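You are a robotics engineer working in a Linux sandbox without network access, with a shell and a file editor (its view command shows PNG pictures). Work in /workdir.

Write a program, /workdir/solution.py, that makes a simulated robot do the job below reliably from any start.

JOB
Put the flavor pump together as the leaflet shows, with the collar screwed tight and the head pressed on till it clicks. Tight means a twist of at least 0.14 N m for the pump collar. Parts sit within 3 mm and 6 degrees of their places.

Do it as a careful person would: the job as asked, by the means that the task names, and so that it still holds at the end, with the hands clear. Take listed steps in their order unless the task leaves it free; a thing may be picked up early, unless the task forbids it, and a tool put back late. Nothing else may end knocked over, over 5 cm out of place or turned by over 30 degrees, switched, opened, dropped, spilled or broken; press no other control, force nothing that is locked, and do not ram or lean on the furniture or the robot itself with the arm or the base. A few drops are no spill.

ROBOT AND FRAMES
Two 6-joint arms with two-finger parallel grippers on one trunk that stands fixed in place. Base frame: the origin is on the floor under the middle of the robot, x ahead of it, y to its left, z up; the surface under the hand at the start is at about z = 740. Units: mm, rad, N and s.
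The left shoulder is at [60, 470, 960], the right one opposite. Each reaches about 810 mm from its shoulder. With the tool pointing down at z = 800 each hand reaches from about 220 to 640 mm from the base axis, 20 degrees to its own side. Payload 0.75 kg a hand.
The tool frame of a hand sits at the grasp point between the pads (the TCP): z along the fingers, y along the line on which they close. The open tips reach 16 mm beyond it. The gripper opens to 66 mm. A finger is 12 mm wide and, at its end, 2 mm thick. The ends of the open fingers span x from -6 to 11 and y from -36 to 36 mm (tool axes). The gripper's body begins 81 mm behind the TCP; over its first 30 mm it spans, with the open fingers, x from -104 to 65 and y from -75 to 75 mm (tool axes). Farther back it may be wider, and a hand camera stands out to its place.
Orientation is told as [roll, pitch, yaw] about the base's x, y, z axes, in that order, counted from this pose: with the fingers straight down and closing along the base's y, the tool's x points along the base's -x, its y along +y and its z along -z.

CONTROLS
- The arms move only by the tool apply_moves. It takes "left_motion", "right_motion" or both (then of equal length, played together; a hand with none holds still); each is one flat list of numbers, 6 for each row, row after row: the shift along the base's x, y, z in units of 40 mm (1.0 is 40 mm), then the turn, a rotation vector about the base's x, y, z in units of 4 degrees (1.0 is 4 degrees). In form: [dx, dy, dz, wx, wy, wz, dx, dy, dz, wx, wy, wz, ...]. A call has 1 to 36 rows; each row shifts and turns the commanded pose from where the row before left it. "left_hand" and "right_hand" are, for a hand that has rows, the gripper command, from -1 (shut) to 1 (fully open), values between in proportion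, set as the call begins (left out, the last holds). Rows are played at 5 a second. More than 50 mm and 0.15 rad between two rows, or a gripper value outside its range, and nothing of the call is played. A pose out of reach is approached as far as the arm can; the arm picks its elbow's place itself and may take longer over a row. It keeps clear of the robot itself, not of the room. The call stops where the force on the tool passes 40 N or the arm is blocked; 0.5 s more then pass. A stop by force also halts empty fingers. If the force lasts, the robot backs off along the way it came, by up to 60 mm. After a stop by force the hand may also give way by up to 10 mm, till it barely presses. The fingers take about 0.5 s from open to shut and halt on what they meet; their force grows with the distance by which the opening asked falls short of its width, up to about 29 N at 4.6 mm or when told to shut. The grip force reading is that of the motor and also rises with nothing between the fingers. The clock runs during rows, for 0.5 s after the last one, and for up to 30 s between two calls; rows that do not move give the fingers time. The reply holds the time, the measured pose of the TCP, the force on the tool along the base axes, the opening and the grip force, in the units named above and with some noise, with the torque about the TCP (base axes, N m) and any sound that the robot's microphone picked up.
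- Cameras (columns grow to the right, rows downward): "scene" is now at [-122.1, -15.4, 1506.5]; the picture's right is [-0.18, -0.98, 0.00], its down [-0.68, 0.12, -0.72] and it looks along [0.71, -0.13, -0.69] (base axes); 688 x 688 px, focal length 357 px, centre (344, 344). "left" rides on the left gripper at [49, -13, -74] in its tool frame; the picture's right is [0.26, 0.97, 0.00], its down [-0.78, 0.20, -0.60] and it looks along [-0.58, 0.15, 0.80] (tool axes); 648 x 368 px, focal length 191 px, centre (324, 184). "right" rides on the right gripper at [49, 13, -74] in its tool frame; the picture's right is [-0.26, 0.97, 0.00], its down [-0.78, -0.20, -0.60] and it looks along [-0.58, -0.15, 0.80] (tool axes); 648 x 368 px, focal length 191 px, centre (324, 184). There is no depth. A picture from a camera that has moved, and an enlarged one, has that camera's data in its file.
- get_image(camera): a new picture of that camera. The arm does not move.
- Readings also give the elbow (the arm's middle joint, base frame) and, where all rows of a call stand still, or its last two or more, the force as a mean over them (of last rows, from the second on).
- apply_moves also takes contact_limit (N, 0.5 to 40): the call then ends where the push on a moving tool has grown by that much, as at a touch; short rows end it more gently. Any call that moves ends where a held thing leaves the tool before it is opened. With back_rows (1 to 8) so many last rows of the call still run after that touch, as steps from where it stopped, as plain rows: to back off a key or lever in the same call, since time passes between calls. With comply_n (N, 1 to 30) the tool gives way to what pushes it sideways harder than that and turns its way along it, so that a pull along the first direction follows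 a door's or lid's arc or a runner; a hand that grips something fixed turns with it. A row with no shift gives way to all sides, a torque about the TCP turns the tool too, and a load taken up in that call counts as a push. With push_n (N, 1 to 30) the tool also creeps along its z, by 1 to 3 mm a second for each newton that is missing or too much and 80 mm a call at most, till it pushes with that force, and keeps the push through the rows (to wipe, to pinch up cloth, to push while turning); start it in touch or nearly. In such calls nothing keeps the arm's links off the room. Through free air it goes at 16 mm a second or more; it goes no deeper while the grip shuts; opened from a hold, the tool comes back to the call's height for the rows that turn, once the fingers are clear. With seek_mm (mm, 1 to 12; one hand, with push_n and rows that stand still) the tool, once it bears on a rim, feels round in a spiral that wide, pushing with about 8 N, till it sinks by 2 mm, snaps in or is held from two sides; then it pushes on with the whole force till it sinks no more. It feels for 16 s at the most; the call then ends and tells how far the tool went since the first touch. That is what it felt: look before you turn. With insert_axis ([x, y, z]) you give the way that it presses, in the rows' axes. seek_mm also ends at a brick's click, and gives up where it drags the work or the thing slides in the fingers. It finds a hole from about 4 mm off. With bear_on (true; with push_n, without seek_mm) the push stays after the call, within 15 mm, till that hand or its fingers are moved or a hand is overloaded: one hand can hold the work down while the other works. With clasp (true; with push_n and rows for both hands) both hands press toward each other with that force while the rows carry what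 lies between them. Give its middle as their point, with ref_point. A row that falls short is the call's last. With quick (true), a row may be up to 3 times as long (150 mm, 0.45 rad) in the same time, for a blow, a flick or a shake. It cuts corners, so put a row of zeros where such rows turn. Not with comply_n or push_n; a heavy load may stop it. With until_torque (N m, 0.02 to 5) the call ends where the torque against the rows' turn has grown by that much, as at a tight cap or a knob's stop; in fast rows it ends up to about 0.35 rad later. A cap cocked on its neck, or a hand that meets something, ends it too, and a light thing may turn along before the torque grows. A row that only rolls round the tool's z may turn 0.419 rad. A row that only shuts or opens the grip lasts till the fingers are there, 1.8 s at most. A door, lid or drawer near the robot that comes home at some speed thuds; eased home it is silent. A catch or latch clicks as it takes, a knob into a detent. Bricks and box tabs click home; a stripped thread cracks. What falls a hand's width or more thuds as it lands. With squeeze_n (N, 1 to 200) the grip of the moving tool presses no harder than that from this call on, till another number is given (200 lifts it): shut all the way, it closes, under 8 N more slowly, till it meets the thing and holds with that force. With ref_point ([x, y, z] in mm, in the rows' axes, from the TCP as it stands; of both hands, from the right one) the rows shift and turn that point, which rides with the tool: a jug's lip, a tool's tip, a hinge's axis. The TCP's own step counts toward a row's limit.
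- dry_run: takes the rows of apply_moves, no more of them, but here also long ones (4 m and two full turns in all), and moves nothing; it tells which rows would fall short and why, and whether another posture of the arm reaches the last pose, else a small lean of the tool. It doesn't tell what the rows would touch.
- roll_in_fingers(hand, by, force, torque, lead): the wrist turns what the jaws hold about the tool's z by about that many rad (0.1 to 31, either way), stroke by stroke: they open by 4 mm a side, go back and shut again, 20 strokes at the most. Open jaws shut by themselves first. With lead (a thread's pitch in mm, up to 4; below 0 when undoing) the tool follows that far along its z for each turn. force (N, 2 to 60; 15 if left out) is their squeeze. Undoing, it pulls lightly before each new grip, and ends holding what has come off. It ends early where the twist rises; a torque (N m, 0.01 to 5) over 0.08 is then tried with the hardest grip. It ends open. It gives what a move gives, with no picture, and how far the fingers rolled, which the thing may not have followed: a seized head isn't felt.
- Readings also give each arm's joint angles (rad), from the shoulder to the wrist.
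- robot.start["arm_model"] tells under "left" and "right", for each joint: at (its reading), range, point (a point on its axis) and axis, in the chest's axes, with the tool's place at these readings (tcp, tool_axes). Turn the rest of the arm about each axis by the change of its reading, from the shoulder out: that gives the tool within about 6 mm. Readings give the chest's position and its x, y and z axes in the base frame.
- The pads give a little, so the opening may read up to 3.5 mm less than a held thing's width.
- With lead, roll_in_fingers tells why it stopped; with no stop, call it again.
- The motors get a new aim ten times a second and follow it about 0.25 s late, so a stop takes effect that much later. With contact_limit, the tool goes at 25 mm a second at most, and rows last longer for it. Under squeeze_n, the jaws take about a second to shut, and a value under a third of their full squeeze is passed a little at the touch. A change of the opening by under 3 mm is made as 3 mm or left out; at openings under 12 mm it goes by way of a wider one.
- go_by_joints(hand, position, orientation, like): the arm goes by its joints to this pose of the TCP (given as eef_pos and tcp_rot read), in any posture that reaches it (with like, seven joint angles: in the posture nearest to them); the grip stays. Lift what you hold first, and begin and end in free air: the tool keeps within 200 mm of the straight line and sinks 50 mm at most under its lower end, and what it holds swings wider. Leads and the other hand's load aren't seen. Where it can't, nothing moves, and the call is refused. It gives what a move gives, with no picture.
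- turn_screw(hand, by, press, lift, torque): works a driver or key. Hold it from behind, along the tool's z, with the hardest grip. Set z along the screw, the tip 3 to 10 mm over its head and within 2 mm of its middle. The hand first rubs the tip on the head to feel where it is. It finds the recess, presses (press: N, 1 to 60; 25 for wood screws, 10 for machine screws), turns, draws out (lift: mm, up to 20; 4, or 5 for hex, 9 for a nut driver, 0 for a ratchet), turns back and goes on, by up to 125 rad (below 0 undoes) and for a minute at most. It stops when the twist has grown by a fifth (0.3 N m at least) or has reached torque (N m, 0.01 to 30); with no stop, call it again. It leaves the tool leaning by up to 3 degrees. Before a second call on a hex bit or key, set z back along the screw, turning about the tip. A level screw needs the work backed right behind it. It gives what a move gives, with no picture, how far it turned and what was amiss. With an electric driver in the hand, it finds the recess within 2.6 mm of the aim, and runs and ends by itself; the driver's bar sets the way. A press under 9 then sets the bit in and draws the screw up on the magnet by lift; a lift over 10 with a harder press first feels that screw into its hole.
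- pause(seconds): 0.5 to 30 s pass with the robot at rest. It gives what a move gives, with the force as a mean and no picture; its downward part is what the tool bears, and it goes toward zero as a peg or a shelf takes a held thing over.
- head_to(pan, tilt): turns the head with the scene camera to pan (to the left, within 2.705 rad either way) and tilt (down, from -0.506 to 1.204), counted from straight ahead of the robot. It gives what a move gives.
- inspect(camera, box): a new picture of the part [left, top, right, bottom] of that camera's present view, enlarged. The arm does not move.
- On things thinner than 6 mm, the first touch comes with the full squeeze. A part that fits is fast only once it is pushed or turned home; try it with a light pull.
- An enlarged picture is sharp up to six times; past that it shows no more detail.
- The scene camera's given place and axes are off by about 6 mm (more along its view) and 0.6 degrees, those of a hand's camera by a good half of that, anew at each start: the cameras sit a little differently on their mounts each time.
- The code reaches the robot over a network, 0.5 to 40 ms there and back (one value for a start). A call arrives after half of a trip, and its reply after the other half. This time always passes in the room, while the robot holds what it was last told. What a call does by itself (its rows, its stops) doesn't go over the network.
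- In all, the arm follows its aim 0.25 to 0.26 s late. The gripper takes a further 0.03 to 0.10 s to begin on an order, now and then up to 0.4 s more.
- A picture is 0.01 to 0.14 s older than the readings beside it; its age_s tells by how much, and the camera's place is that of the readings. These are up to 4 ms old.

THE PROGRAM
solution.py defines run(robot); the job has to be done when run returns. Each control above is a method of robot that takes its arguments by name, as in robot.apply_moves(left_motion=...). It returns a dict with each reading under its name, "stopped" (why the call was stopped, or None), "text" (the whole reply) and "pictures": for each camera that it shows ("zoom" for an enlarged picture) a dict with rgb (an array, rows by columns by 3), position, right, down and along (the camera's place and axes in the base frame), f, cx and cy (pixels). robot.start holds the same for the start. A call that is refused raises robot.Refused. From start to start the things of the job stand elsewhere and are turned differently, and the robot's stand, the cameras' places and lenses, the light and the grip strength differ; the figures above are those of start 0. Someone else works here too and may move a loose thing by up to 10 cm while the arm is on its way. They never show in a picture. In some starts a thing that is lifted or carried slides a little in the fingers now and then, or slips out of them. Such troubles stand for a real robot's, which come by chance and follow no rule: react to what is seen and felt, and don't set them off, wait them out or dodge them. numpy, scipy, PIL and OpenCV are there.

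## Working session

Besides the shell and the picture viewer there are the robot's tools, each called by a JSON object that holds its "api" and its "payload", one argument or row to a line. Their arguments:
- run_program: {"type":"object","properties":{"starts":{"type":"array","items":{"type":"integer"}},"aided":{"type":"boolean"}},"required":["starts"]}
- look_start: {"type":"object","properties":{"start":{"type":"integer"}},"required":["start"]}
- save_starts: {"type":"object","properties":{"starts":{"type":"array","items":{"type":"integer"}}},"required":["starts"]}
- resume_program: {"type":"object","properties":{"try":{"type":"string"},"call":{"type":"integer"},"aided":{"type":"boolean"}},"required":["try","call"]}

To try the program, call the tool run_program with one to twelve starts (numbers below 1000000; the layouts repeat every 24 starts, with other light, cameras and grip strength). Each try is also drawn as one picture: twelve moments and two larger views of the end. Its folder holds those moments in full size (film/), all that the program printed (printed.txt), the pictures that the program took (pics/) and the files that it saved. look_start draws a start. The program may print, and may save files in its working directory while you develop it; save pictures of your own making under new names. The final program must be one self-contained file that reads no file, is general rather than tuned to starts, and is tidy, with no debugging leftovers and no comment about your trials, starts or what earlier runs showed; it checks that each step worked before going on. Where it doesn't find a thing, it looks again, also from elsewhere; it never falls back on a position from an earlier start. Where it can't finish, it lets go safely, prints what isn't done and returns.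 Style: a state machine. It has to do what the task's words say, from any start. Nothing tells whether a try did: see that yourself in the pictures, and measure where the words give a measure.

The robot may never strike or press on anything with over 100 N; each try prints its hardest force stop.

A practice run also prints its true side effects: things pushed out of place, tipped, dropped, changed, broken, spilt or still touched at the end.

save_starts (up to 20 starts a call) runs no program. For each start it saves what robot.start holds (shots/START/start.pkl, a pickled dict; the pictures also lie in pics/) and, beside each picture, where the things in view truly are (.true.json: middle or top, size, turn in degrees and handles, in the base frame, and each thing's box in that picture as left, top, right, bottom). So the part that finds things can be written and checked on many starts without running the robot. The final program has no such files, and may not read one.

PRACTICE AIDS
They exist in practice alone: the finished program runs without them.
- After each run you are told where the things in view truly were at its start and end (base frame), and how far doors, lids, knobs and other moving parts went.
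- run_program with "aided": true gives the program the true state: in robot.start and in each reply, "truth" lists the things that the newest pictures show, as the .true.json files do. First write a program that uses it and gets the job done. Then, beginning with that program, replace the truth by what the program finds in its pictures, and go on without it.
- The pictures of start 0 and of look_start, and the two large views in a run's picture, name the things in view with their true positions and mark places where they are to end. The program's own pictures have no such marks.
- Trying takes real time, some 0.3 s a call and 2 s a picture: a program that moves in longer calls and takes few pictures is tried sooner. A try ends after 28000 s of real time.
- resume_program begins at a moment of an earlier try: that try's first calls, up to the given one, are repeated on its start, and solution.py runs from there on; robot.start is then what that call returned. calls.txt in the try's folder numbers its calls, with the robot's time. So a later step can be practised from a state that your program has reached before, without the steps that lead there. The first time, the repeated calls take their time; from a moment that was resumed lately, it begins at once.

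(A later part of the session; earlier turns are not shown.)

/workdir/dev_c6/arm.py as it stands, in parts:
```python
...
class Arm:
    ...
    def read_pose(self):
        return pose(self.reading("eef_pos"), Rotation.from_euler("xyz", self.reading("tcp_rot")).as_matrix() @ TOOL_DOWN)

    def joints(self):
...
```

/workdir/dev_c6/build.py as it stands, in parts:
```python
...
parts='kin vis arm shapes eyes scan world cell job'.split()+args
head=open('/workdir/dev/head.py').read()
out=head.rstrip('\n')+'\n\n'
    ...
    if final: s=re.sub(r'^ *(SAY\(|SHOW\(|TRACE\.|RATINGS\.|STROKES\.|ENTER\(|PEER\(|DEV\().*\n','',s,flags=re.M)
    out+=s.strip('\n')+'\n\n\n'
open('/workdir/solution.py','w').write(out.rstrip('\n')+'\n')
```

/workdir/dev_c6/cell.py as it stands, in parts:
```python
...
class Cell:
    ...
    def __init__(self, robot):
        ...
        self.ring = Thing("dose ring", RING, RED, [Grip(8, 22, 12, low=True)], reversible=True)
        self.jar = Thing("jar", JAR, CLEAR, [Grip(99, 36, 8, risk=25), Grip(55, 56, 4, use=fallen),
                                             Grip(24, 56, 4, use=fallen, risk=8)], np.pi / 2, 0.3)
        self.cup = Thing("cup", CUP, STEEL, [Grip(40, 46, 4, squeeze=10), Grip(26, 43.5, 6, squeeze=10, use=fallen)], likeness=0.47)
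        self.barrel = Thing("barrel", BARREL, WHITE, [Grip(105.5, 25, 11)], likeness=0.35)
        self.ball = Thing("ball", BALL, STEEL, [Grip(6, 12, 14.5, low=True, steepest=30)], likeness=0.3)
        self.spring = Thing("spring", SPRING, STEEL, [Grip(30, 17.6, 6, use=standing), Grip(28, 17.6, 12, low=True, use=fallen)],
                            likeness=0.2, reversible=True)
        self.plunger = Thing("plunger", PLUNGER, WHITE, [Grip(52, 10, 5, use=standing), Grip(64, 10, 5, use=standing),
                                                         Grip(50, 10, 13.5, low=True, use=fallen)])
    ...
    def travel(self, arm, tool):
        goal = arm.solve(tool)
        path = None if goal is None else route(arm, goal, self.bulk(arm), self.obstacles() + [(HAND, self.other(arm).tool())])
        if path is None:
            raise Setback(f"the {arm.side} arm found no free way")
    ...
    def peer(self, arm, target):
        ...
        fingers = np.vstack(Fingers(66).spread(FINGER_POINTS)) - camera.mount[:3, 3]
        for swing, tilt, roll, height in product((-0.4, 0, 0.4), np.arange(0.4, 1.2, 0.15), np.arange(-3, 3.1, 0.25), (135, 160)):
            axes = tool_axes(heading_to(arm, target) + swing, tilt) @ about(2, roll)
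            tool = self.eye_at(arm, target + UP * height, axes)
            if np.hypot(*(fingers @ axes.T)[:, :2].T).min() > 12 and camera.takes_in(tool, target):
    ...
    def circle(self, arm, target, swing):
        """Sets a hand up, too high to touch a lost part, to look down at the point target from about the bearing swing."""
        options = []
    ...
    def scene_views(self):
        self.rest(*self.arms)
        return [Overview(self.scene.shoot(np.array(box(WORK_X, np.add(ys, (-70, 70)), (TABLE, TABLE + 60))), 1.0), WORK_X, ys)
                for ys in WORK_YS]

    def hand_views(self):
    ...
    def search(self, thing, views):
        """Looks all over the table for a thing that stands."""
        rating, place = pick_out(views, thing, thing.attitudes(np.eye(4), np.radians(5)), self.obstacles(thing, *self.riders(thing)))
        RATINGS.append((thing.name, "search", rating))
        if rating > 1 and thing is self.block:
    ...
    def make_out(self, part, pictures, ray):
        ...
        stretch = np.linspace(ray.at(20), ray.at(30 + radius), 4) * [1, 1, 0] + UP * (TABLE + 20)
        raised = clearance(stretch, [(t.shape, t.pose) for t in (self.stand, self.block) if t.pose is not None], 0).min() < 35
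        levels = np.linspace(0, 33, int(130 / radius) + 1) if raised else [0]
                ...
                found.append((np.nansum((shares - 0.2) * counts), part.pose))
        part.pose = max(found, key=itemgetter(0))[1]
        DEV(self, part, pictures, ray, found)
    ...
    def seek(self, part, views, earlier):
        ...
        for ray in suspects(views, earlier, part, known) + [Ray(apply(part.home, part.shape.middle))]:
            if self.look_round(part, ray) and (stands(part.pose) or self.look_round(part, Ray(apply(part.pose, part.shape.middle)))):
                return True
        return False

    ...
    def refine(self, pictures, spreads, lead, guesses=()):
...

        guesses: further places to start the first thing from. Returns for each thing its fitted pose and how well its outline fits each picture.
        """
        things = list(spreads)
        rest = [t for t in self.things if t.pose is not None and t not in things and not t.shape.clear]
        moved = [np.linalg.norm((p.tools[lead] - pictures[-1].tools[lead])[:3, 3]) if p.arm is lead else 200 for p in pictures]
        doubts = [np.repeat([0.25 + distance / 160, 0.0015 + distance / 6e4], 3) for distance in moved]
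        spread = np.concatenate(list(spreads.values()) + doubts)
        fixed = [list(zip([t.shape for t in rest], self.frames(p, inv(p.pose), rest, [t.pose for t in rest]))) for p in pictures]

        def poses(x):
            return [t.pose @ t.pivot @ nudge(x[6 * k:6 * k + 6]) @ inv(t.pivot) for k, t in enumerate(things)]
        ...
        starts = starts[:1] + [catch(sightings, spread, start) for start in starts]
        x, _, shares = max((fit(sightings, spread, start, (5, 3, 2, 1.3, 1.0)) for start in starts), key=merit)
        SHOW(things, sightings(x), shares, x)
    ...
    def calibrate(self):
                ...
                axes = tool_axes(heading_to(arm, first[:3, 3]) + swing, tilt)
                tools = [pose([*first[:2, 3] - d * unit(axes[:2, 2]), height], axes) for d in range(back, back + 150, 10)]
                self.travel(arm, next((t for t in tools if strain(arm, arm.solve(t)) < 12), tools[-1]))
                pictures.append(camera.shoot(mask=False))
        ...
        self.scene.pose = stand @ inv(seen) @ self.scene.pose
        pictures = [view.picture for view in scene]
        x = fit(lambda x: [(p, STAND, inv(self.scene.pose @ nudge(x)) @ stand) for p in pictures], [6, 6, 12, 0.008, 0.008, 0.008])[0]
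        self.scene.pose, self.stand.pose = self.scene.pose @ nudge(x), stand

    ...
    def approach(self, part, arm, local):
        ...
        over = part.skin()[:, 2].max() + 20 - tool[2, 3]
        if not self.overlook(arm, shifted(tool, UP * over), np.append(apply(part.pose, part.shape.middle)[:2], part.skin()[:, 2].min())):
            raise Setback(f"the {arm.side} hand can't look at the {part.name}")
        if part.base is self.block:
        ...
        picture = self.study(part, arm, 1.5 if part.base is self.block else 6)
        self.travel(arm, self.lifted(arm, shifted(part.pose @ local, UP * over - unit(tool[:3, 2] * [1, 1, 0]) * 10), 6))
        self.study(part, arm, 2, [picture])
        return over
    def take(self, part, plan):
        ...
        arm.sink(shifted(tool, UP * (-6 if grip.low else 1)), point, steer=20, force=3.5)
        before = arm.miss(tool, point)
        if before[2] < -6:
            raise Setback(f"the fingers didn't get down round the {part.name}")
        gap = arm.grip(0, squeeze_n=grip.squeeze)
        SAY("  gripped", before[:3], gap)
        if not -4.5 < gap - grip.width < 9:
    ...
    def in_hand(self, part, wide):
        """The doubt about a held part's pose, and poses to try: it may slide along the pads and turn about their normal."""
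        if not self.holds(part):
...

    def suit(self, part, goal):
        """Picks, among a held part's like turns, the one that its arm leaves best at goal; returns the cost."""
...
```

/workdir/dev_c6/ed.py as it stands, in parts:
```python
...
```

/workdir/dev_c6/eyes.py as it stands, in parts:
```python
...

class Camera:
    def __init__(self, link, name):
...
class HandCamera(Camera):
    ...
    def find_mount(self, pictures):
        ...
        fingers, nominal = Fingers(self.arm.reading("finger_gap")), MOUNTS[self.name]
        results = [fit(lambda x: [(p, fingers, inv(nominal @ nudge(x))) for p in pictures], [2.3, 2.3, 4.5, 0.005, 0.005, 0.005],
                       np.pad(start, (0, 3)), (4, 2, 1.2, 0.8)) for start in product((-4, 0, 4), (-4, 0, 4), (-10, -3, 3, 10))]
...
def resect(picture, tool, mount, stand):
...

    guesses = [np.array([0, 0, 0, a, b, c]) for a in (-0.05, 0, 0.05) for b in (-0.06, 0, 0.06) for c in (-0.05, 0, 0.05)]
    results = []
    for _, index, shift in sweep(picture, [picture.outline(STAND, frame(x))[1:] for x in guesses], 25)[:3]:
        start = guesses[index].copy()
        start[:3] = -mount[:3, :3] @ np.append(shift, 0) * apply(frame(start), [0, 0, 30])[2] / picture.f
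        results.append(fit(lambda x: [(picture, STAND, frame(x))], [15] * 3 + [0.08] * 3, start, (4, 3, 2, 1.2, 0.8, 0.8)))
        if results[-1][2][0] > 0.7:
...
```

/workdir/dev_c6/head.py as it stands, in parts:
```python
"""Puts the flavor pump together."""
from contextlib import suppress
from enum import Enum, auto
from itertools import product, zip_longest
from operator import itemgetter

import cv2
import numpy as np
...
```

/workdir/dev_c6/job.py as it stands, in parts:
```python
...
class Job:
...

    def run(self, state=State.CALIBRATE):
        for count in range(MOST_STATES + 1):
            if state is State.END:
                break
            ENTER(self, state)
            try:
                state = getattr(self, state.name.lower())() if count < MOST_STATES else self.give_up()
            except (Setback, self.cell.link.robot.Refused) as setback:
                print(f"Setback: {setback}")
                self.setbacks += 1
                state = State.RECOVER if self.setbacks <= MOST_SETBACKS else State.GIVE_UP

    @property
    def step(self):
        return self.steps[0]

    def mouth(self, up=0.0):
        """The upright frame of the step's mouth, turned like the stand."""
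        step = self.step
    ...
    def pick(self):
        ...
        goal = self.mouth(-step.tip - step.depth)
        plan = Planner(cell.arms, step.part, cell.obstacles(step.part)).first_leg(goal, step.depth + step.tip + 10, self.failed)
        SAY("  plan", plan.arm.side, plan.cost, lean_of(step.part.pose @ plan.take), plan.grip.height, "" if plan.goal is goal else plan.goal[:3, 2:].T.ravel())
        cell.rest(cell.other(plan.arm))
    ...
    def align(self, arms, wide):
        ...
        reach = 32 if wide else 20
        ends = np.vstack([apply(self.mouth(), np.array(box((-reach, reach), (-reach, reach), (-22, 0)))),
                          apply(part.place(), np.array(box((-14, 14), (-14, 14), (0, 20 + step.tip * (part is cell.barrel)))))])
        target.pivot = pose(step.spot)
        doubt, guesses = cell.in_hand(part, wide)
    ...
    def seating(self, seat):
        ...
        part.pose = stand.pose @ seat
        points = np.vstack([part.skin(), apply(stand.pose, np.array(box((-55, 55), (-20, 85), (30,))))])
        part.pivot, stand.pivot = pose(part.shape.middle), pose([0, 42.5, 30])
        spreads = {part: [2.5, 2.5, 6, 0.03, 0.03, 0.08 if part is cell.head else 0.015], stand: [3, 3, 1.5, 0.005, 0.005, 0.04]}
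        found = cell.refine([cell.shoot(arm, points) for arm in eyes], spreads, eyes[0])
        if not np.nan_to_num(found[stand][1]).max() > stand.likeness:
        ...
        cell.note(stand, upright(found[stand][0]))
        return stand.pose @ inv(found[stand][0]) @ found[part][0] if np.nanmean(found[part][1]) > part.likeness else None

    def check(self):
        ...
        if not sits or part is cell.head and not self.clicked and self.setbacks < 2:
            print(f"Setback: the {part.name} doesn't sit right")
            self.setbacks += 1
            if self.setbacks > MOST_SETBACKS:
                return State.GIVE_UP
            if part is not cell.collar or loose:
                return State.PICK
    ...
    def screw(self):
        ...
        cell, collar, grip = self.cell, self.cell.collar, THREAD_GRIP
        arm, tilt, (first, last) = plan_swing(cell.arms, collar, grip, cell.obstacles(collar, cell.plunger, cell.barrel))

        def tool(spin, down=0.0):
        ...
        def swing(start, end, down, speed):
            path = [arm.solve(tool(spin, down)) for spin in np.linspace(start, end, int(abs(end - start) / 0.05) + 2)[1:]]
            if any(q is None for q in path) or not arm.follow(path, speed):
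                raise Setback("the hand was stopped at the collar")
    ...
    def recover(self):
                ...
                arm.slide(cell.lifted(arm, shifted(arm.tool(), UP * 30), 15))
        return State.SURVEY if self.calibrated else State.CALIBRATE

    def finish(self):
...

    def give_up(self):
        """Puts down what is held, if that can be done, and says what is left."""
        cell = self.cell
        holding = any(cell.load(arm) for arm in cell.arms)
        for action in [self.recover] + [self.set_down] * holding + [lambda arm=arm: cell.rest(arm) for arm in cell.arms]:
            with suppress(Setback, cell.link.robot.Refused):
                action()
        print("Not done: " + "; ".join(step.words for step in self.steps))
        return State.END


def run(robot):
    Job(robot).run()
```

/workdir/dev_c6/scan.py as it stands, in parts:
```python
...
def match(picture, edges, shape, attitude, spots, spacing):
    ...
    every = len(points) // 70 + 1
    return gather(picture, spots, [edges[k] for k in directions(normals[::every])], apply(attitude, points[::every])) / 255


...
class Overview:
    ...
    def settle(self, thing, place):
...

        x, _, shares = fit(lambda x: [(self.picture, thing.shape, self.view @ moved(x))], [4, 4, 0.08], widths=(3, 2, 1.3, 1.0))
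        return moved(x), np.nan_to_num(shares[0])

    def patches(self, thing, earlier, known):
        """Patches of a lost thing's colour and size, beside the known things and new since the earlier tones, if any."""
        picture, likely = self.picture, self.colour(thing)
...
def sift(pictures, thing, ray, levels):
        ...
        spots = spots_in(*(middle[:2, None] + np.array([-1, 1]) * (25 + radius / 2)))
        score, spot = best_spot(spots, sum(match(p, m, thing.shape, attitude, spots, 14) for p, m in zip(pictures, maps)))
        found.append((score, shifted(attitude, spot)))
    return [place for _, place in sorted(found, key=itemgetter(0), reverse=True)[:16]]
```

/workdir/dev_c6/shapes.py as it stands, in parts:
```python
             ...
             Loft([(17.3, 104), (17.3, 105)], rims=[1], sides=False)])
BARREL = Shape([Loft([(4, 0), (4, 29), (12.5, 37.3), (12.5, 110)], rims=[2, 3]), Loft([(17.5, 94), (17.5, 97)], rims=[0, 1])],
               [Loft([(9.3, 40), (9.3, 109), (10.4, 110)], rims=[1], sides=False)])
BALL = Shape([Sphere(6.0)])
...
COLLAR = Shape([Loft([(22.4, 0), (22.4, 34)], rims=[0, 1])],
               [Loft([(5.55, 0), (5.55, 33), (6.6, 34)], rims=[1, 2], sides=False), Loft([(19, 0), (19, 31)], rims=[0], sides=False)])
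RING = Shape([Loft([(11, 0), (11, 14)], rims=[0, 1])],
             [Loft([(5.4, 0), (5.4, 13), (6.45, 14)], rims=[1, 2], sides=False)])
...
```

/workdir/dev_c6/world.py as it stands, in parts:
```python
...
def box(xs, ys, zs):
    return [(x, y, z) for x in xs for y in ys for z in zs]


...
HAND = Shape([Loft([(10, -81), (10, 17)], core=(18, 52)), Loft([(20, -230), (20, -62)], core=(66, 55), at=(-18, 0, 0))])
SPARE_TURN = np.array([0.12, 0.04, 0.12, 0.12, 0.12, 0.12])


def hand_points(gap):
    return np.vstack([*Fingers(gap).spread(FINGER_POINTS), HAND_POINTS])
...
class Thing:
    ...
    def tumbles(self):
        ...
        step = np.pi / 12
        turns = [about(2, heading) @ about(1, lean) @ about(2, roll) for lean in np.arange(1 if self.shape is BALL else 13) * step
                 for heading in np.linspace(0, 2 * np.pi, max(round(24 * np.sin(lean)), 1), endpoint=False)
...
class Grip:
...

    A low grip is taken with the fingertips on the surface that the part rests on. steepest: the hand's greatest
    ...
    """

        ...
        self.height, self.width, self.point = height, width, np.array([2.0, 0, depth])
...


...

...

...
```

```bash
cd /workdir/dev; python3 - <<'E'
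exec(open('ed.py').read())
sub('arm.py','''        return pose(self.reading("eef_pos"), Rotation.from_euler("xyz", self.reading("tcp_rot")).as_matrix() @ TOOL_DOWN)
''','''        axes = Rotation.from_euler("xyz", self.reading("tcp_rot")).as_matrix() @ TOOL_DOWN
        return pose(self.reading("eef_pos"), axes)
''')
sub('shapes.py','''BARREL = Shape([Loft([(4, 0), (4, 29), (12.5, 37.3), (12.5, 110)], rims=[2, 3]), Loft(''','''BARREL = Shape([Loft([(4, 0), (4, 29), (12.5, 37.3), (12.5, 110)], rims=[2, 3]),
                Loft(''')
sub('shapes.py','''(6.6, 34)], rims=[1, 2], sides=False), Loft(''','''(6.6, 34)], rims=[1, 2], sides=False),
                Loft(''')
swap('eyes.py','        results = [fit(lambda x: [(p, fingers','        x, _, shares = max(','''        spread = [2.3, 2.3, 4.5, 0.005, 0.005, 0.005]

        def sightings(x):
            return [(picture, fingers, inv(nominal @ nudge(x))) for picture in pictures]

        results = [fit(sightings, spread, np.pad(start, (0, 3)), (4, 2, 1.2, 0.8))
                   for start in product((-4, 0, 4), (-4, 0, 4), (-10, -3, 3, 10))]
''')
sub('eyes.py','''    guesses = [np.array([0, 0, 0, a, b, c]) for a in (-0.05, 0, 0.05) for b in (-0.06, 0, 0.06) for c in (-0.05, 0, 0.05)]
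    results = []
''','''    guesses = [np.array([0, 0, 0, *turns]) for turns in product((-0.05, 0, 0.05), (-0.06, 0, 0.06), (-0.05, 0, 0.05))]
    spread, results = [15] * 3 + [0.08] * 3, []
''')
sub('eyes.py','''[(picture, STAND, frame(x))], [15] * 3 + [0.08] * 3, start''','''[(picture, STAND, frame(x))], spread, start''')
sub('scan.py','''    return gather(picture, spots, [edges[k] for k in directions(normals[::every])], apply(attitude, points[::every])) / 255
''','''    images = [edges[k] for k in directions(normals[::every])]
    return gather(picture, spots, images, apply(attitude, points[::every])) / 255
''')
sub('scan.py','''self.view @ moved(x))], [4, 4, 0.08], widths=(3, 2, 1.3, 1.0))''','''self.view @ moved(x))], [4, 4, 0.08],
                           widths=(3, 2, 1.3, 1.0))''')
sub('scan.py','''"""Patches of a lost thing's colour and size, beside the known things and new since the earlier tones, if any."""''','''"""Patches of a lost thing's colour and size, beside the known things and new since any earlier tones."""''')
sub('scan.py','''        score, spot = best_spot(spots, sum(match(p, m, thing.shape, attitude, spots, 14) for p, m in zip(pictures, maps)))
''','''        scores = sum(match(picture, edges, thing.shape, attitude, spots, 14) for picture, edges in zip(pictures, maps))
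        score, spot = best_spot(spots, scores)
''')
sub('world.py','''about(2, roll) for lean in np.arange(1 if''','''about(2, roll)
                 for lean in np.arange(1 if''')
swap('world.py','    A low grip is taken with','    """\n\n    def __init__(self, height','''    A low grip is taken with the fingertips on the surface that the part rests on. steepest: the hand's greatest
    lean there, in degrees. use: whether the grip serves a part that stands, one that has fallen over, or both.
    risk: what it costs to lift a part with it that doesn't stand. grace: how much nearer to things the fingertips
    may come than the rest of the hand.
''')
sub('world.py','''    return points[:, 2].min() < TABLE - 6 or any(shape.holds(apply(inv(place), points), 5).any() for shape, place in obstacles)
''','''    return (points[:, 2].min() < TABLE - 6
            or any(shape.holds(apply(inv(place), points), 5).any() for shape, place in obstacles))
''')
sub('world.py','''    if q is None or q[2] < 0.62 or q[4] < 0.25 or (np.abs(q - kin.limits.mean(1)) > np.ptp(kin.limits, axis=1) / 2 - SPARE_TURN).any():
''','''    lowest, highest = kin.limits[:, 0] + SPARE_TURN, kin.limits[:, 1] - SPARE_TURN
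    if q is None or q[2] < 0.62 or q[4] < 0.25 or (q < lowest).any() or (q > highest).any():
''')
sub('world.py','''    for first, last in ((0, 0), (40, 0), (0, 40), (40, 40), (90, 30), (30, 90), (90, 90), (160, 60), (60, 160), (170, 170), (260, 260)):
''','''    for first, last in DETOURS:
''')
sub('world.py','''SPARE_TURN = np.array([0.12, 0.04, 0.12, 0.12, 0.12, 0.12])
''','''SPARE_TURN = np.array([0.12, 0.04, 0.12, 0.12, 0.12, 0.12])
DETOURS = ((0, 0), (40, 0), (0, 40), (40, 40), (90, 30), (30, 90), (90, 90), (160, 60), (60, 160), (170, 170),
           (260, 260))
''')
sub('world.py','''            sight = min(clearance(apply(shifted(tool, UP * up), SIGHT_LINE), obstacles, floor=0).min() for up in (0, 20))
''','''            line = apply(tool, SIGHT_LINE)
            sight = clearance(np.vstack([line, line + UP * 20]), obstacles, floor=0).min()
''')
sub('world.py','''range(-180, 181, 60)), *product(lying''','''range(-180, 181, 60)),
              *product(lying''')
sub('world.py','''            if arm is self.arms[a] and alike(tool, self.part.pose @ self.part.grips[g].tool(SPINS[j], TILTS[i]), 25, 0.22):
''','''            hold = self.part.pose @ self.part.grips[g].tool(SPINS[j], TILTS[i])
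            if arm is self.arms[a] and alike(tool, hold, 25, 0.22):
''')
sub('world.py','''        return Plan(total.min(), self.arms[take[0]], grip, *(grip.tool(SPINS[h[3]], TILTS[h[2]]) for h in (take, leave)), goal)
''','''        tools = [grip.tool(SPINS[spin], TILTS[tilt]) for _, _, tilt, spin in (take, leave)]
        return Plan(total.min(), self.arms[take[0]], grip, *tools, goal)
''')
sub('cell.py','''[Grip(40, 46, 4, squeeze=10), Grip(26, 43.5, 6, squeeze=10, use=fallen)], likeness=0.47)''','''[Grip(40, 46, 4, squeeze=10), Grip(26, 43.5, 6, squeeze=10, use=fallen)],
                         likeness=0.47)''')
sub('cell.py','''[Grip(30, 17.6, 6, use=standing), Grip(28, 17.6, 12, low=True, use=fallen)],
''','''[Grip(30, 17.6, 6, use=standing),
                                                      Grip(28, 17.6, 12, low=True, use=fallen)],
''')
sub('cell.py','''[Grip(99, 36, 8, risk=25)''','''[Grip(100, 36, 8, risk=25)''')
sub('cell.py','''        goal = arm.solve(tool)
        path = None if goal is None else route(arm, goal, self.bulk(arm), self.obstacles() + [(HAND, self.other(arm).tool())])
''','''        goal, obstacles = arm.solve(tool), self.obstacles() + [(HAND, self.other(arm).tool())]
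        path = None if goal is None else route(arm, goal, self.bulk(arm), obstacles)
''')
sub('cell.py','''        for swing, tilt, roll, height in product((-0.4, 0, 0.4), np.arange(0.4, 1.2, 0.15), np.arange(-3, 3.1, 0.25), (135, 160)):
''','''        tilts, rolls = np.arange(0.4, 1.2, 0.15), np.arange(-3, 3.1, 0.25)
        for swing, tilt, roll, height in product((-0.4, 0, 0.4), tilts, rolls, (135, 160)):
''')
sub('cell.py','''"""Sets a hand up, too high to touch a lost part, to look down at the point target from about the bearing swing."""''','''"""Sets a hand up, too high to touch a lost part, to look down at the point target from the bearing swing."""''')
sub('cell.py','''        return [Overview(self.scene.shoot(np.array(box(WORK_X, np.add(ys, (-70, 70)), (TABLE, TABLE + 60))), 1.0), WORK_X, ys)
                for ys in WORK_YS]
''','''        regions = [box(WORK_X, np.add(ys, (-70, 70)), (TABLE, TABLE + 60)) for ys in WORK_YS]
        return [Overview(self.scene.shoot(region, 1.0), WORK_X, ys) for region, ys in zip(regions, WORK_YS)]
''')
sub('cell.py','''        rating, place = pick_out(views, thing, thing.attitudes(np.eye(4), np.radians(5)), self.obstacles(thing, *self.riders(thing)))
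''','''        attitudes = thing.attitudes(np.eye(4), np.radians(5))
        rating, place = pick_out(views, thing, attitudes, self.obstacles(thing, *self.riders(thing)))
''')
swap('cell.py','        raised = clearance(stretch','        part.pose = max(found','''        supports = [(thing.shape, thing.pose) for thing in (self.stand, self.block) if thing.pose is not None]
        levels = np.linspace(0, 33, int(130 / radius) + 1) if clearance(stretch, supports, 0).min() < 35 else [0]
        leaning = 1e-6 if part is self.ball else 0.12
        doubt = [4, 4, 4, leaning, leaning, 0.12 if part.symmetry else 1e-6]
        part.pivot = pose(part.shape.middle)
        for start in [part.home, *sift(pictures, part, ray, levels)]:
            part.pose = start
            for _ in range(2):
                part.pose, shares = self.refine(pictures, {part: doubt}, pictures[0].arm)[part]
            counts = np.array([len(p.outline(part.shape, inv(p.pose) @ part.pose)[0]) for p in pictures])
            fits = np.nansum(shares * counts) > min(part.likeness + 0.085, 0.5) * counts.sum()
            within = apply(part.pose, part.shape.middle)[0] < WORK_X[1]
            if fits and within and (start is part.home or not buried(part.skin(), obstacles)):
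                found.append((np.nansum((shares - 0.2) * counts), part.pose))
''')
sub('cell.py','''            if self.look_round(part, ray) and (stands(part.pose) or self.look_round(part, Ray(apply(part.pose, part.shape.middle)))):
                return True
''','''            if not self.look_round(part, ray):
                continue
            if stands(part.pose) or self.look_round(part, Ray(apply(part.pose, part.shape.middle))):
                return True
''')
sub('cell.py','''        guesses: further places to start the first thing from. Returns for each thing its fitted pose and how well its outline fits each picture.
''','''        guesses: further places to start the first thing from. Returns for each thing its fitted pose and how well
        its outline fits each picture.
''')
sub('cell.py','''[:3, 3]) if p.arm is lead else 200 for p in pictures]''','''[:3, 3]) if p.arm is lead else 200
                 for p in pictures]''')
sub('cell.py','''        fixed = [list(zip([t.shape for t in rest], self.frames(p, inv(p.pose), rest, [t.pose for t in rest]))) for p in pictures]
''','''        fixed = [list(zip([t.shape for t in rest], self.frames(p, inv(p.pose), rest, [t.pose for t in rest])))
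                 for p in pictures]
''')
sub('cell.py','''                tools = [pose([*first[:2, 3] - d * unit(axes[:2, 2]), height], axes) for d in range(back, back + 150, 10)]
''','''                tools = [pose([*first[:2, 3] - distance * unit(axes[:2, 2]), height], axes)
                         for distance in range(back, back + 150, 10)]
''')
sub('cell.py','''        pictures = [view.picture for view in scene]
        x = fit(lambda x: [(p, STAND, inv(self.scene.pose @ nudge(x)) @ stand) for p in pictures], [6, 6, 12, 0.008, 0.008, 0.008])[0]
''','''        x = fit(lambda x: [(view.picture, STAND, inv(self.scene.pose @ nudge(x)) @ stand) for view in scene],
                [6, 6, 12, 0.008, 0.008, 0.008])[0]
''')
sub('cell.py','''        if not self.overlook(arm, shifted(tool, UP * over), np.append(apply(part.pose, part.shape.middle)[:2], part.skin()[:, 2].min())):
''','''        foot = np.append(apply(part.pose, part.shape.middle)[:2], part.skin()[:, 2].min())
        if not self.overlook(arm, shifted(tool, UP * over), foot):
''')
sub('cell.py','''        self.travel(arm, self.lifted(arm, shifted(part.pose @ local, UP * over - unit(tool[:3, 2] * [1, 1, 0]) * 10), 6))
''','''        above = shifted(part.pose @ local, UP * over - unit(tool[:3, 2] * [1, 1, 0]) * 10)
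        self.travel(arm, self.lifted(arm, above, 6))
''')
sub('cell.py','''"""The doubt about a held part's pose, and poses to try: it may slide along the pads and turn about their normal."""''','''"""The doubt about a held part's pose, and poses to try: it may slide and turn between the pads."""''')
sub('cell.py','''        before = arm.miss(tool, point)
        if before[2] < -6:
''','''        if arm.miss(tool, point)[2] < -6:
''')
sub('cell.py','''SAY("  gripped", before[:3], gap)''','''SAY("  gripped", arm.miss(tool, point)[:3], gap)''')
sub('job.py','''        plan = Planner(cell.arms, step.part, cell.obstacles(step.part)).first_leg(goal, step.depth + step.tip + 10, self.failed)
''','''        planner = Planner(cell.arms, step.part, cell.obstacles(step.part))
        plan = planner.first_leg(goal, step.depth + step.tip + 10, self.failed)
''')
sub('job.py','''        ends = np.vstack([apply(self.mouth(), np.array(box((-reach, reach), (-reach, reach), (-22, 0)))),
                          apply(part.place(), np.array(box((-14, 14), (-14, 14), (0, 20 + step.tip * (part is cell.barrel)))))])
''','''        ends = np.vstack([apply(self.mouth(), box((-reach, reach), (-reach, reach), (-22, 0))),
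                          apply(part.place(), box((-14, 14), (-14, 14), (0, 20 + step.tip * (part is cell.barrel))))])
''')
sub('job.py','''apply(stand.pose, np.array(box((-55, 55), (-20, 85), (30,))))''','''apply(stand.pose, box((-55, 55), (-20, 85), (30,)))''')
sub('job.py','''0.08 if part is cell.head else 0.015], stand:''','''0.08 if part is cell.head else 0.015],
                   stand:''')
sub('job.py','''        return stand.pose @ inv(found[stand][0]) @ found[part][0] if np.nanmean(found[part][1]) > part.likeness else None
''','''        place, shares = found[part]
        return stand.pose @ inv(found[stand][0]) @ place if np.nanmean(shares) > part.likeness else None
''')
sub('job.py','''        arm, tilt, (first, last) = plan_swing(cell.arms, collar, grip, cell.obstacles(collar, cell.plunger, cell.barrel))
''','''        obstacles = cell.obstacles(collar, cell.plunger, cell.barrel)
        arm, tilt, (first, last) = plan_swing(cell.arms, collar, grip, obstacles)
''')
sub('job.py','''            path = [arm.solve(tool(spin, down)) for spin in np.linspace(start, end, int(abs(end - start) / 0.05) + 2)[1:]]
''','''            spins = np.linspace(start, end, int(abs(end - start) / 0.05) + 2)[1:]
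            path = [arm.solve(tool(spin, down)) for spin in spins]
''')
E
grep -n "np.array(box\|box(" cell.py job.py world.py | cut -c1-170
```

```text
cell.py:165:        regions = [box(WORK_X, np.add(ys, (-70, 70)), (TABLE, TABLE + 60)) for ys in WORK_YS]
cell.py:218:        square = np.array(box((-1, 1), (-1, 1), (0,))) * (25 + part.shape.radius)
cell.py:318:        picture = self.shoot(arm, apply(barrel.pose, mouth + box((-22, 22), (-22, 22), (0,))))
job.py:146:        ends = np.vstack([apply(self.mouth(), box((-reach, reach), (-reach, reach), (-22, 0))),
job.py:147:                          apply(part.place(), box((-14, 14), (-14, 14), (0, 20 + step.tip * (part is cell.barrel))))])
job.py:210:        points = np.vstack([part.skin(), apply(stand.pose, box((-55, 55), (-20, 85), (30,)))])
world.py:9:def box(xs, ys, zs):
world.py:13:HAND_BOXES = [box((30, 68), (-32, 32), (-62, -105)), box((-35, 35), (-75, 75), (-81, -111)),
world.py:14:              box((-104, 38), (-40, 40), (-105, -200))]
```

```bash
cd /workdir/dev; python3 - <<'E'
exec(open('ed.py').read())
sub('world.py','''    return [(x, y, z) for x in xs for y in ys for z in zs]
''','''    return np.array(list(product(xs, ys, zs)), float)
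''')
sub('cell.py','np.array(box((-1, 1), (-1, 1), (0,)))','box((-1, 1), (-1, 1), (0,))')
swap('job.py','    def run(self, state=State.CALIBRATE):','    @property','''    def run(self, state=State.CALIBRATE):
        for count in range(MOST_STATES + 1):
            if state is State.END:
                break
            ENTER(self, state)
            try:
                state = getattr(self, state.name.lower())() if count < MOST_STATES else self.give_up()
            except Exception as trouble:
                SAY(traceback.format_exc()) if not isinstance(trouble, Setback) else None
                state = State.RECOVER if self.bears(trouble) else State.GIVE_UP

    def bears(self, setback):
        """Counts a setback; False once the step has had too many."""
        print(f"Setback: {setback}")
        self.setbacks += 1
        return self.setbacks <= MOST_SETBACKS

''')
sub('job.py','''            print(f"Setback: the {part.name} doesn't sit right")
            self.setbacks += 1
            if self.setbacks > MOST_SETBACKS:
                return State.GIVE_UP
''','''            if not self.bears(f"the {part.name} doesn't sit right"):
                return State.GIVE_UP
''')
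sub('job.py','''        return State.SURVEY if self.calibrated else State.CALIBRATE
''','''        if not self.calibrated:
            return State.CALIBRATE
        return State.SURVEY if self.steps else State.FINISH
''')
swap('job.py','    def give_up(self):','\n\ndef run(robot)','''    def give_up(self):
        """Puts down what is held, on a free spot or else right below, takes the hands away and says what is left."""
        cell = self.cell
        with suppress(Exception):
            self.recover()
        for arm in cell.arms:
            with suppress(Exception):
                if cell.load(arm):
                    self.set_down()
            with suppress(Exception):
                if cell.load(arm):
                    cell.lower(arm)
                cell.rest(arm)
        print("Not done: " + ("; ".join(step.words for step in self.steps) or "hands taken back to rest"))
        return State.END
''')
sub('cell.py','''    def suit(self, part, goal):''','''    def lower(self, arm):
        """Lowers what a hand holds till it touches, and lets go."""
        part = self.load(arm)
        arm.sink(shifted(arm.tool(), UP * (TABLE - 5 - part.skin()[:, 2].min())), force=3.5)
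        self.let_go(arm, part.grip.opening)

    def suit(self, part, goal):''')
# section titles and module text
s=open('build.py').read()
s=s.replace("    out+=s.strip","    if p in TITLES: out+='# '+('---- '+TITLES[p]+' ').ljust(118,'-')+'\\n\\n'+('\\n' if re.match(r'\\s*(def|class) ',s) else '')\n    out+=s.strip")
s=s.replace("head=open","TITLES=dict(kin='Poses and kinematics',vis='Outlines in pictures',arm='Moving an arm',shapes='The things\\' shapes and colours',eyes='Cameras and calibration',scan='Searching the table',world='Things, grips and planning',cell='The robot at its table',job='The job')\nhead=open")
s=s.replace("+'\\n\\n'\nfor p","+'\\n\\n\\n'\nfor p")
open('build.py','w').write(s)
sub('head.py','"""Puts the flavor pump together."""','''"""Puts the flavor pump together.

The state machine Job, at the end of this file, first calibrates arms and cameras on the stand. For each step of the
leaflet it then finds the part, picks it, brings it over its place under the eyes of both hands, lowers it by feel and
checks that it sits. The collar is screwed till it resists and the head is pressed till it clicks. Things are found by
fitting their outlines to the pictures. Lengths are in mm and angles in rad; a pose is a 4 x 4 matrix.
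"""''')
E
cat build.py; python3 build.py --final; python3 - <<'E'
import ast
s=open('/workdir/solution.py').read();t=ast.parse(s);L=s.split('\n');print(len(L),max(map(len,L)),[l for l in L if len(l)>120])
# unused names
import re,collections
names=collections.Counter(re.findall(r'[A-Za-z_]\w*',re.sub(r'""".*?"""','',s,flags=re.S)))
for n in ast.walk(t):
    if isinstance(n,(ast.FunctionDef,ast.ClassDef)) and names[n.name]<2: print('unused def',n.name)
    if isinstance(n,ast.FunctionDef):
        st={m.id for m in ast.walk(n) if isinstance(m,ast.Name) and isinstance(m.ctx,ast.Store)};ld={m.id for m in ast.walk(n) if isinstance(m,ast.Name) and isinstance(m.ctx,ast.Load)}
        a={x.arg for x in n.args.args}
        for v in (st|a)-ld-{'_','self'}: print('unused local',n.name,v)
for n in t.body:
    if isinstance(n,ast.Assign):
        for m in ast.walk(n.targets[0]):
            if isinstance(m,ast.Name) and names[m.id]<2: print('unused const',m.id)
attrs=collections.Counter(m.attr for m in ast.walk(t) if isinstance(m,ast.Attribute) and isinstance(m.ctx,ast.Load))
for m in ast.walk(t):
    if isinstance(m,ast.Attribute) and isinstance(m.ctx,ast.Store) and not attrs[m.attr]: print('unused attr',m.attr)
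E
sed -n 1,28p ../solution.py
```

```text
import sys,re
args=sys.argv[1:];final='--final' in args;args=[a for a in args if a!='--final']
parts='kin vis arm shapes eyes scan world cell job'.split()+args
TITLES=dict(kin='Poses and kinematics',vis='Outlines in pictures',arm='Moving an arm',shapes='The things\' shapes and colours',eyes='Cameras and calibration',scan='Searching the table',world='Things, grips and planning',cell='The robot at its table',job='The job')
head=open('/workdir/dev/head.py').read()
out=head.rstrip('\n')+'\n\n\n'
for p in parts:
    s=open('/workdir/dev/'+p+'.py').read()
    s=re.sub(r'^(import numpy as np|import cv2|from scipy.spatial.transform import Rotation)\n','',s,flags=re.M)
    if final: s=re.sub(r'^ *(SAY\(|SHOW\(|TRACE\.|RATINGS\.|STROKES\.|ENTER\(|PEER\(|DEV\().*\n','',s,flags=re.M)
    if p in TITLES: out+='# '+('---- '+TITLES[p]+' ').ljust(118,'-')+'\n\n'+('\n' if re.match(r'\s*(def|class) ',s) else '')
    out+=s.strip('\n')+'\n\n\n'
open('/workdir/solution.py','w').write(out.rstrip('\n')+'\n')
2058 120 []
unused def on_table
unused local edges eye
unused local edges step
unused def __call__
unused def pick
unused def insert
unused def press
unused def check
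unused def screw
unused def finish
"""Puts the flavor pump together.

The state machine Job, at the end of this file, first calibrates arms and cameras on the stand. For each step of the
leaflet it then finds the part, picks it, brings it over its place under the eyes of both hands, lowers it by feel and
checks that it sits. The collar is screwed till it resists and the head is pressed till it clicks. Things are found by
fitting their outlines to the pictures. Lengths are in mm and angles in rad; a pose is a 4 x 4 matrix.
"""
from contextlib import suppress
from enum import Enum, auto
from itertools import product, zip_longest
from operator import itemgetter

import cv2
import numpy as np
from scipy.optimize import least_squares
from scipy.spatial.transform import Rotation


# ---- Poses and kinematics --------------------------------------------------------------------------------------------

UP = np.array([0.0, 0.0, 1.0])
TOOL_DOWN = np.diag([-1.0, 1.0, -1.0])


def turn(vector):
    return Rotation.from_rotvec(vector).as_matrix()
```

```bash
cd /workdir/dev; python3 - <<'E'
exec(open('ed.py').read())
swap('eyes.py','def on_table','class Camera:','')
open('dbg.py','a').write('\ndef on_table(x,y,yaw): return pose([x,y,TABLE],about(2,yaw))\n')
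sub('xslip.py',"DROPS={'jar':3}","DROPS={'jar':2}")
E
grep -n "traceback" dbg.py | head -2; sed -i '1s/^/import traceback\n/' dbg.py; (python3 mock.py 0 2 4 6 > /tmp/mock_a.txt 2>&1 &) ; python3 mock.py 9 11 13 > /tmp/mock_b.txt 2>&1; sleep 12; cat /tmp/mock_a.txt /tmp/mock_b.txt; python3 build.py xdev xslip
```

```text
0 jar L6/50 | bar R8/55 | bal R7/25 | spr R6/50 | plu R6/50 | col L10/50 | sw L10/50/40 | rin L9/45 | cup L2/30 | hea R8/50 q2 0.70 INSERT collar q4 0.31 SCREW collar 7s
2 jar L13/55 | bar R5/40 | bal R4/15 | spr R3/40 | plu R2/40 | col L0/20* | col R6/40 | sw R6/40/50 | rin R4/40 | cup R2/30 | hea R4/40 q2 0.83 INSERT jar q4 0.28 INSERT jar 14s
4 jar L3/40 | bar R6/45 | bal R4/10 | spr R5/45 | plu R4/45 | col L7/45 | sw L7/45/50 | rin R5/45 | cup L3/40 | hea R6/50 q2 0.81 INSERT barrel q4 0.36 SCREW collar 8s
6 jar L7/50 | bar R4/40 | bal R3/10 | spr R3/40 | plu R2/35 | col L13/50 | sw R6/40/60 | rin R4/40 | cup R1/25 | hea R4/40 q2 0.68 INSERT collar q4 0.35 CHECK cup 9s
9 jar R5/45 | bar R7/55 | bal R5/10 | spr R6/45 | plu R5/50 | col L2/30* | col R10/50 | sw R10/50/60 | rin R7/45 | cup R1/30 | hea R12/50 q2 0.65 INSERT head q4 0.28 SCREW collar 14s
11 jar L13/60 | bar R8/50 | bal R7/25 | spr R6/50 | plu R6/50 | col L3/35* | col R10/50 | sw R10/50/50 | rin R9/45 | cup L9/50 | hea R8/50 q2 0.77 INSERT barrel q4 0.30 SCREW collar 14s
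13 jar L7/50 | bar R4/40 | bal R3/10 | spr R3/35 | plu R2/35 | col L0/10* | col R5/40 | sw R6/40/60 | rin R4/35 | cup L2/35 | hea R3/40 q2 0.91 CALIBRATE jar q4 0.36 INSERT cup 17s
```

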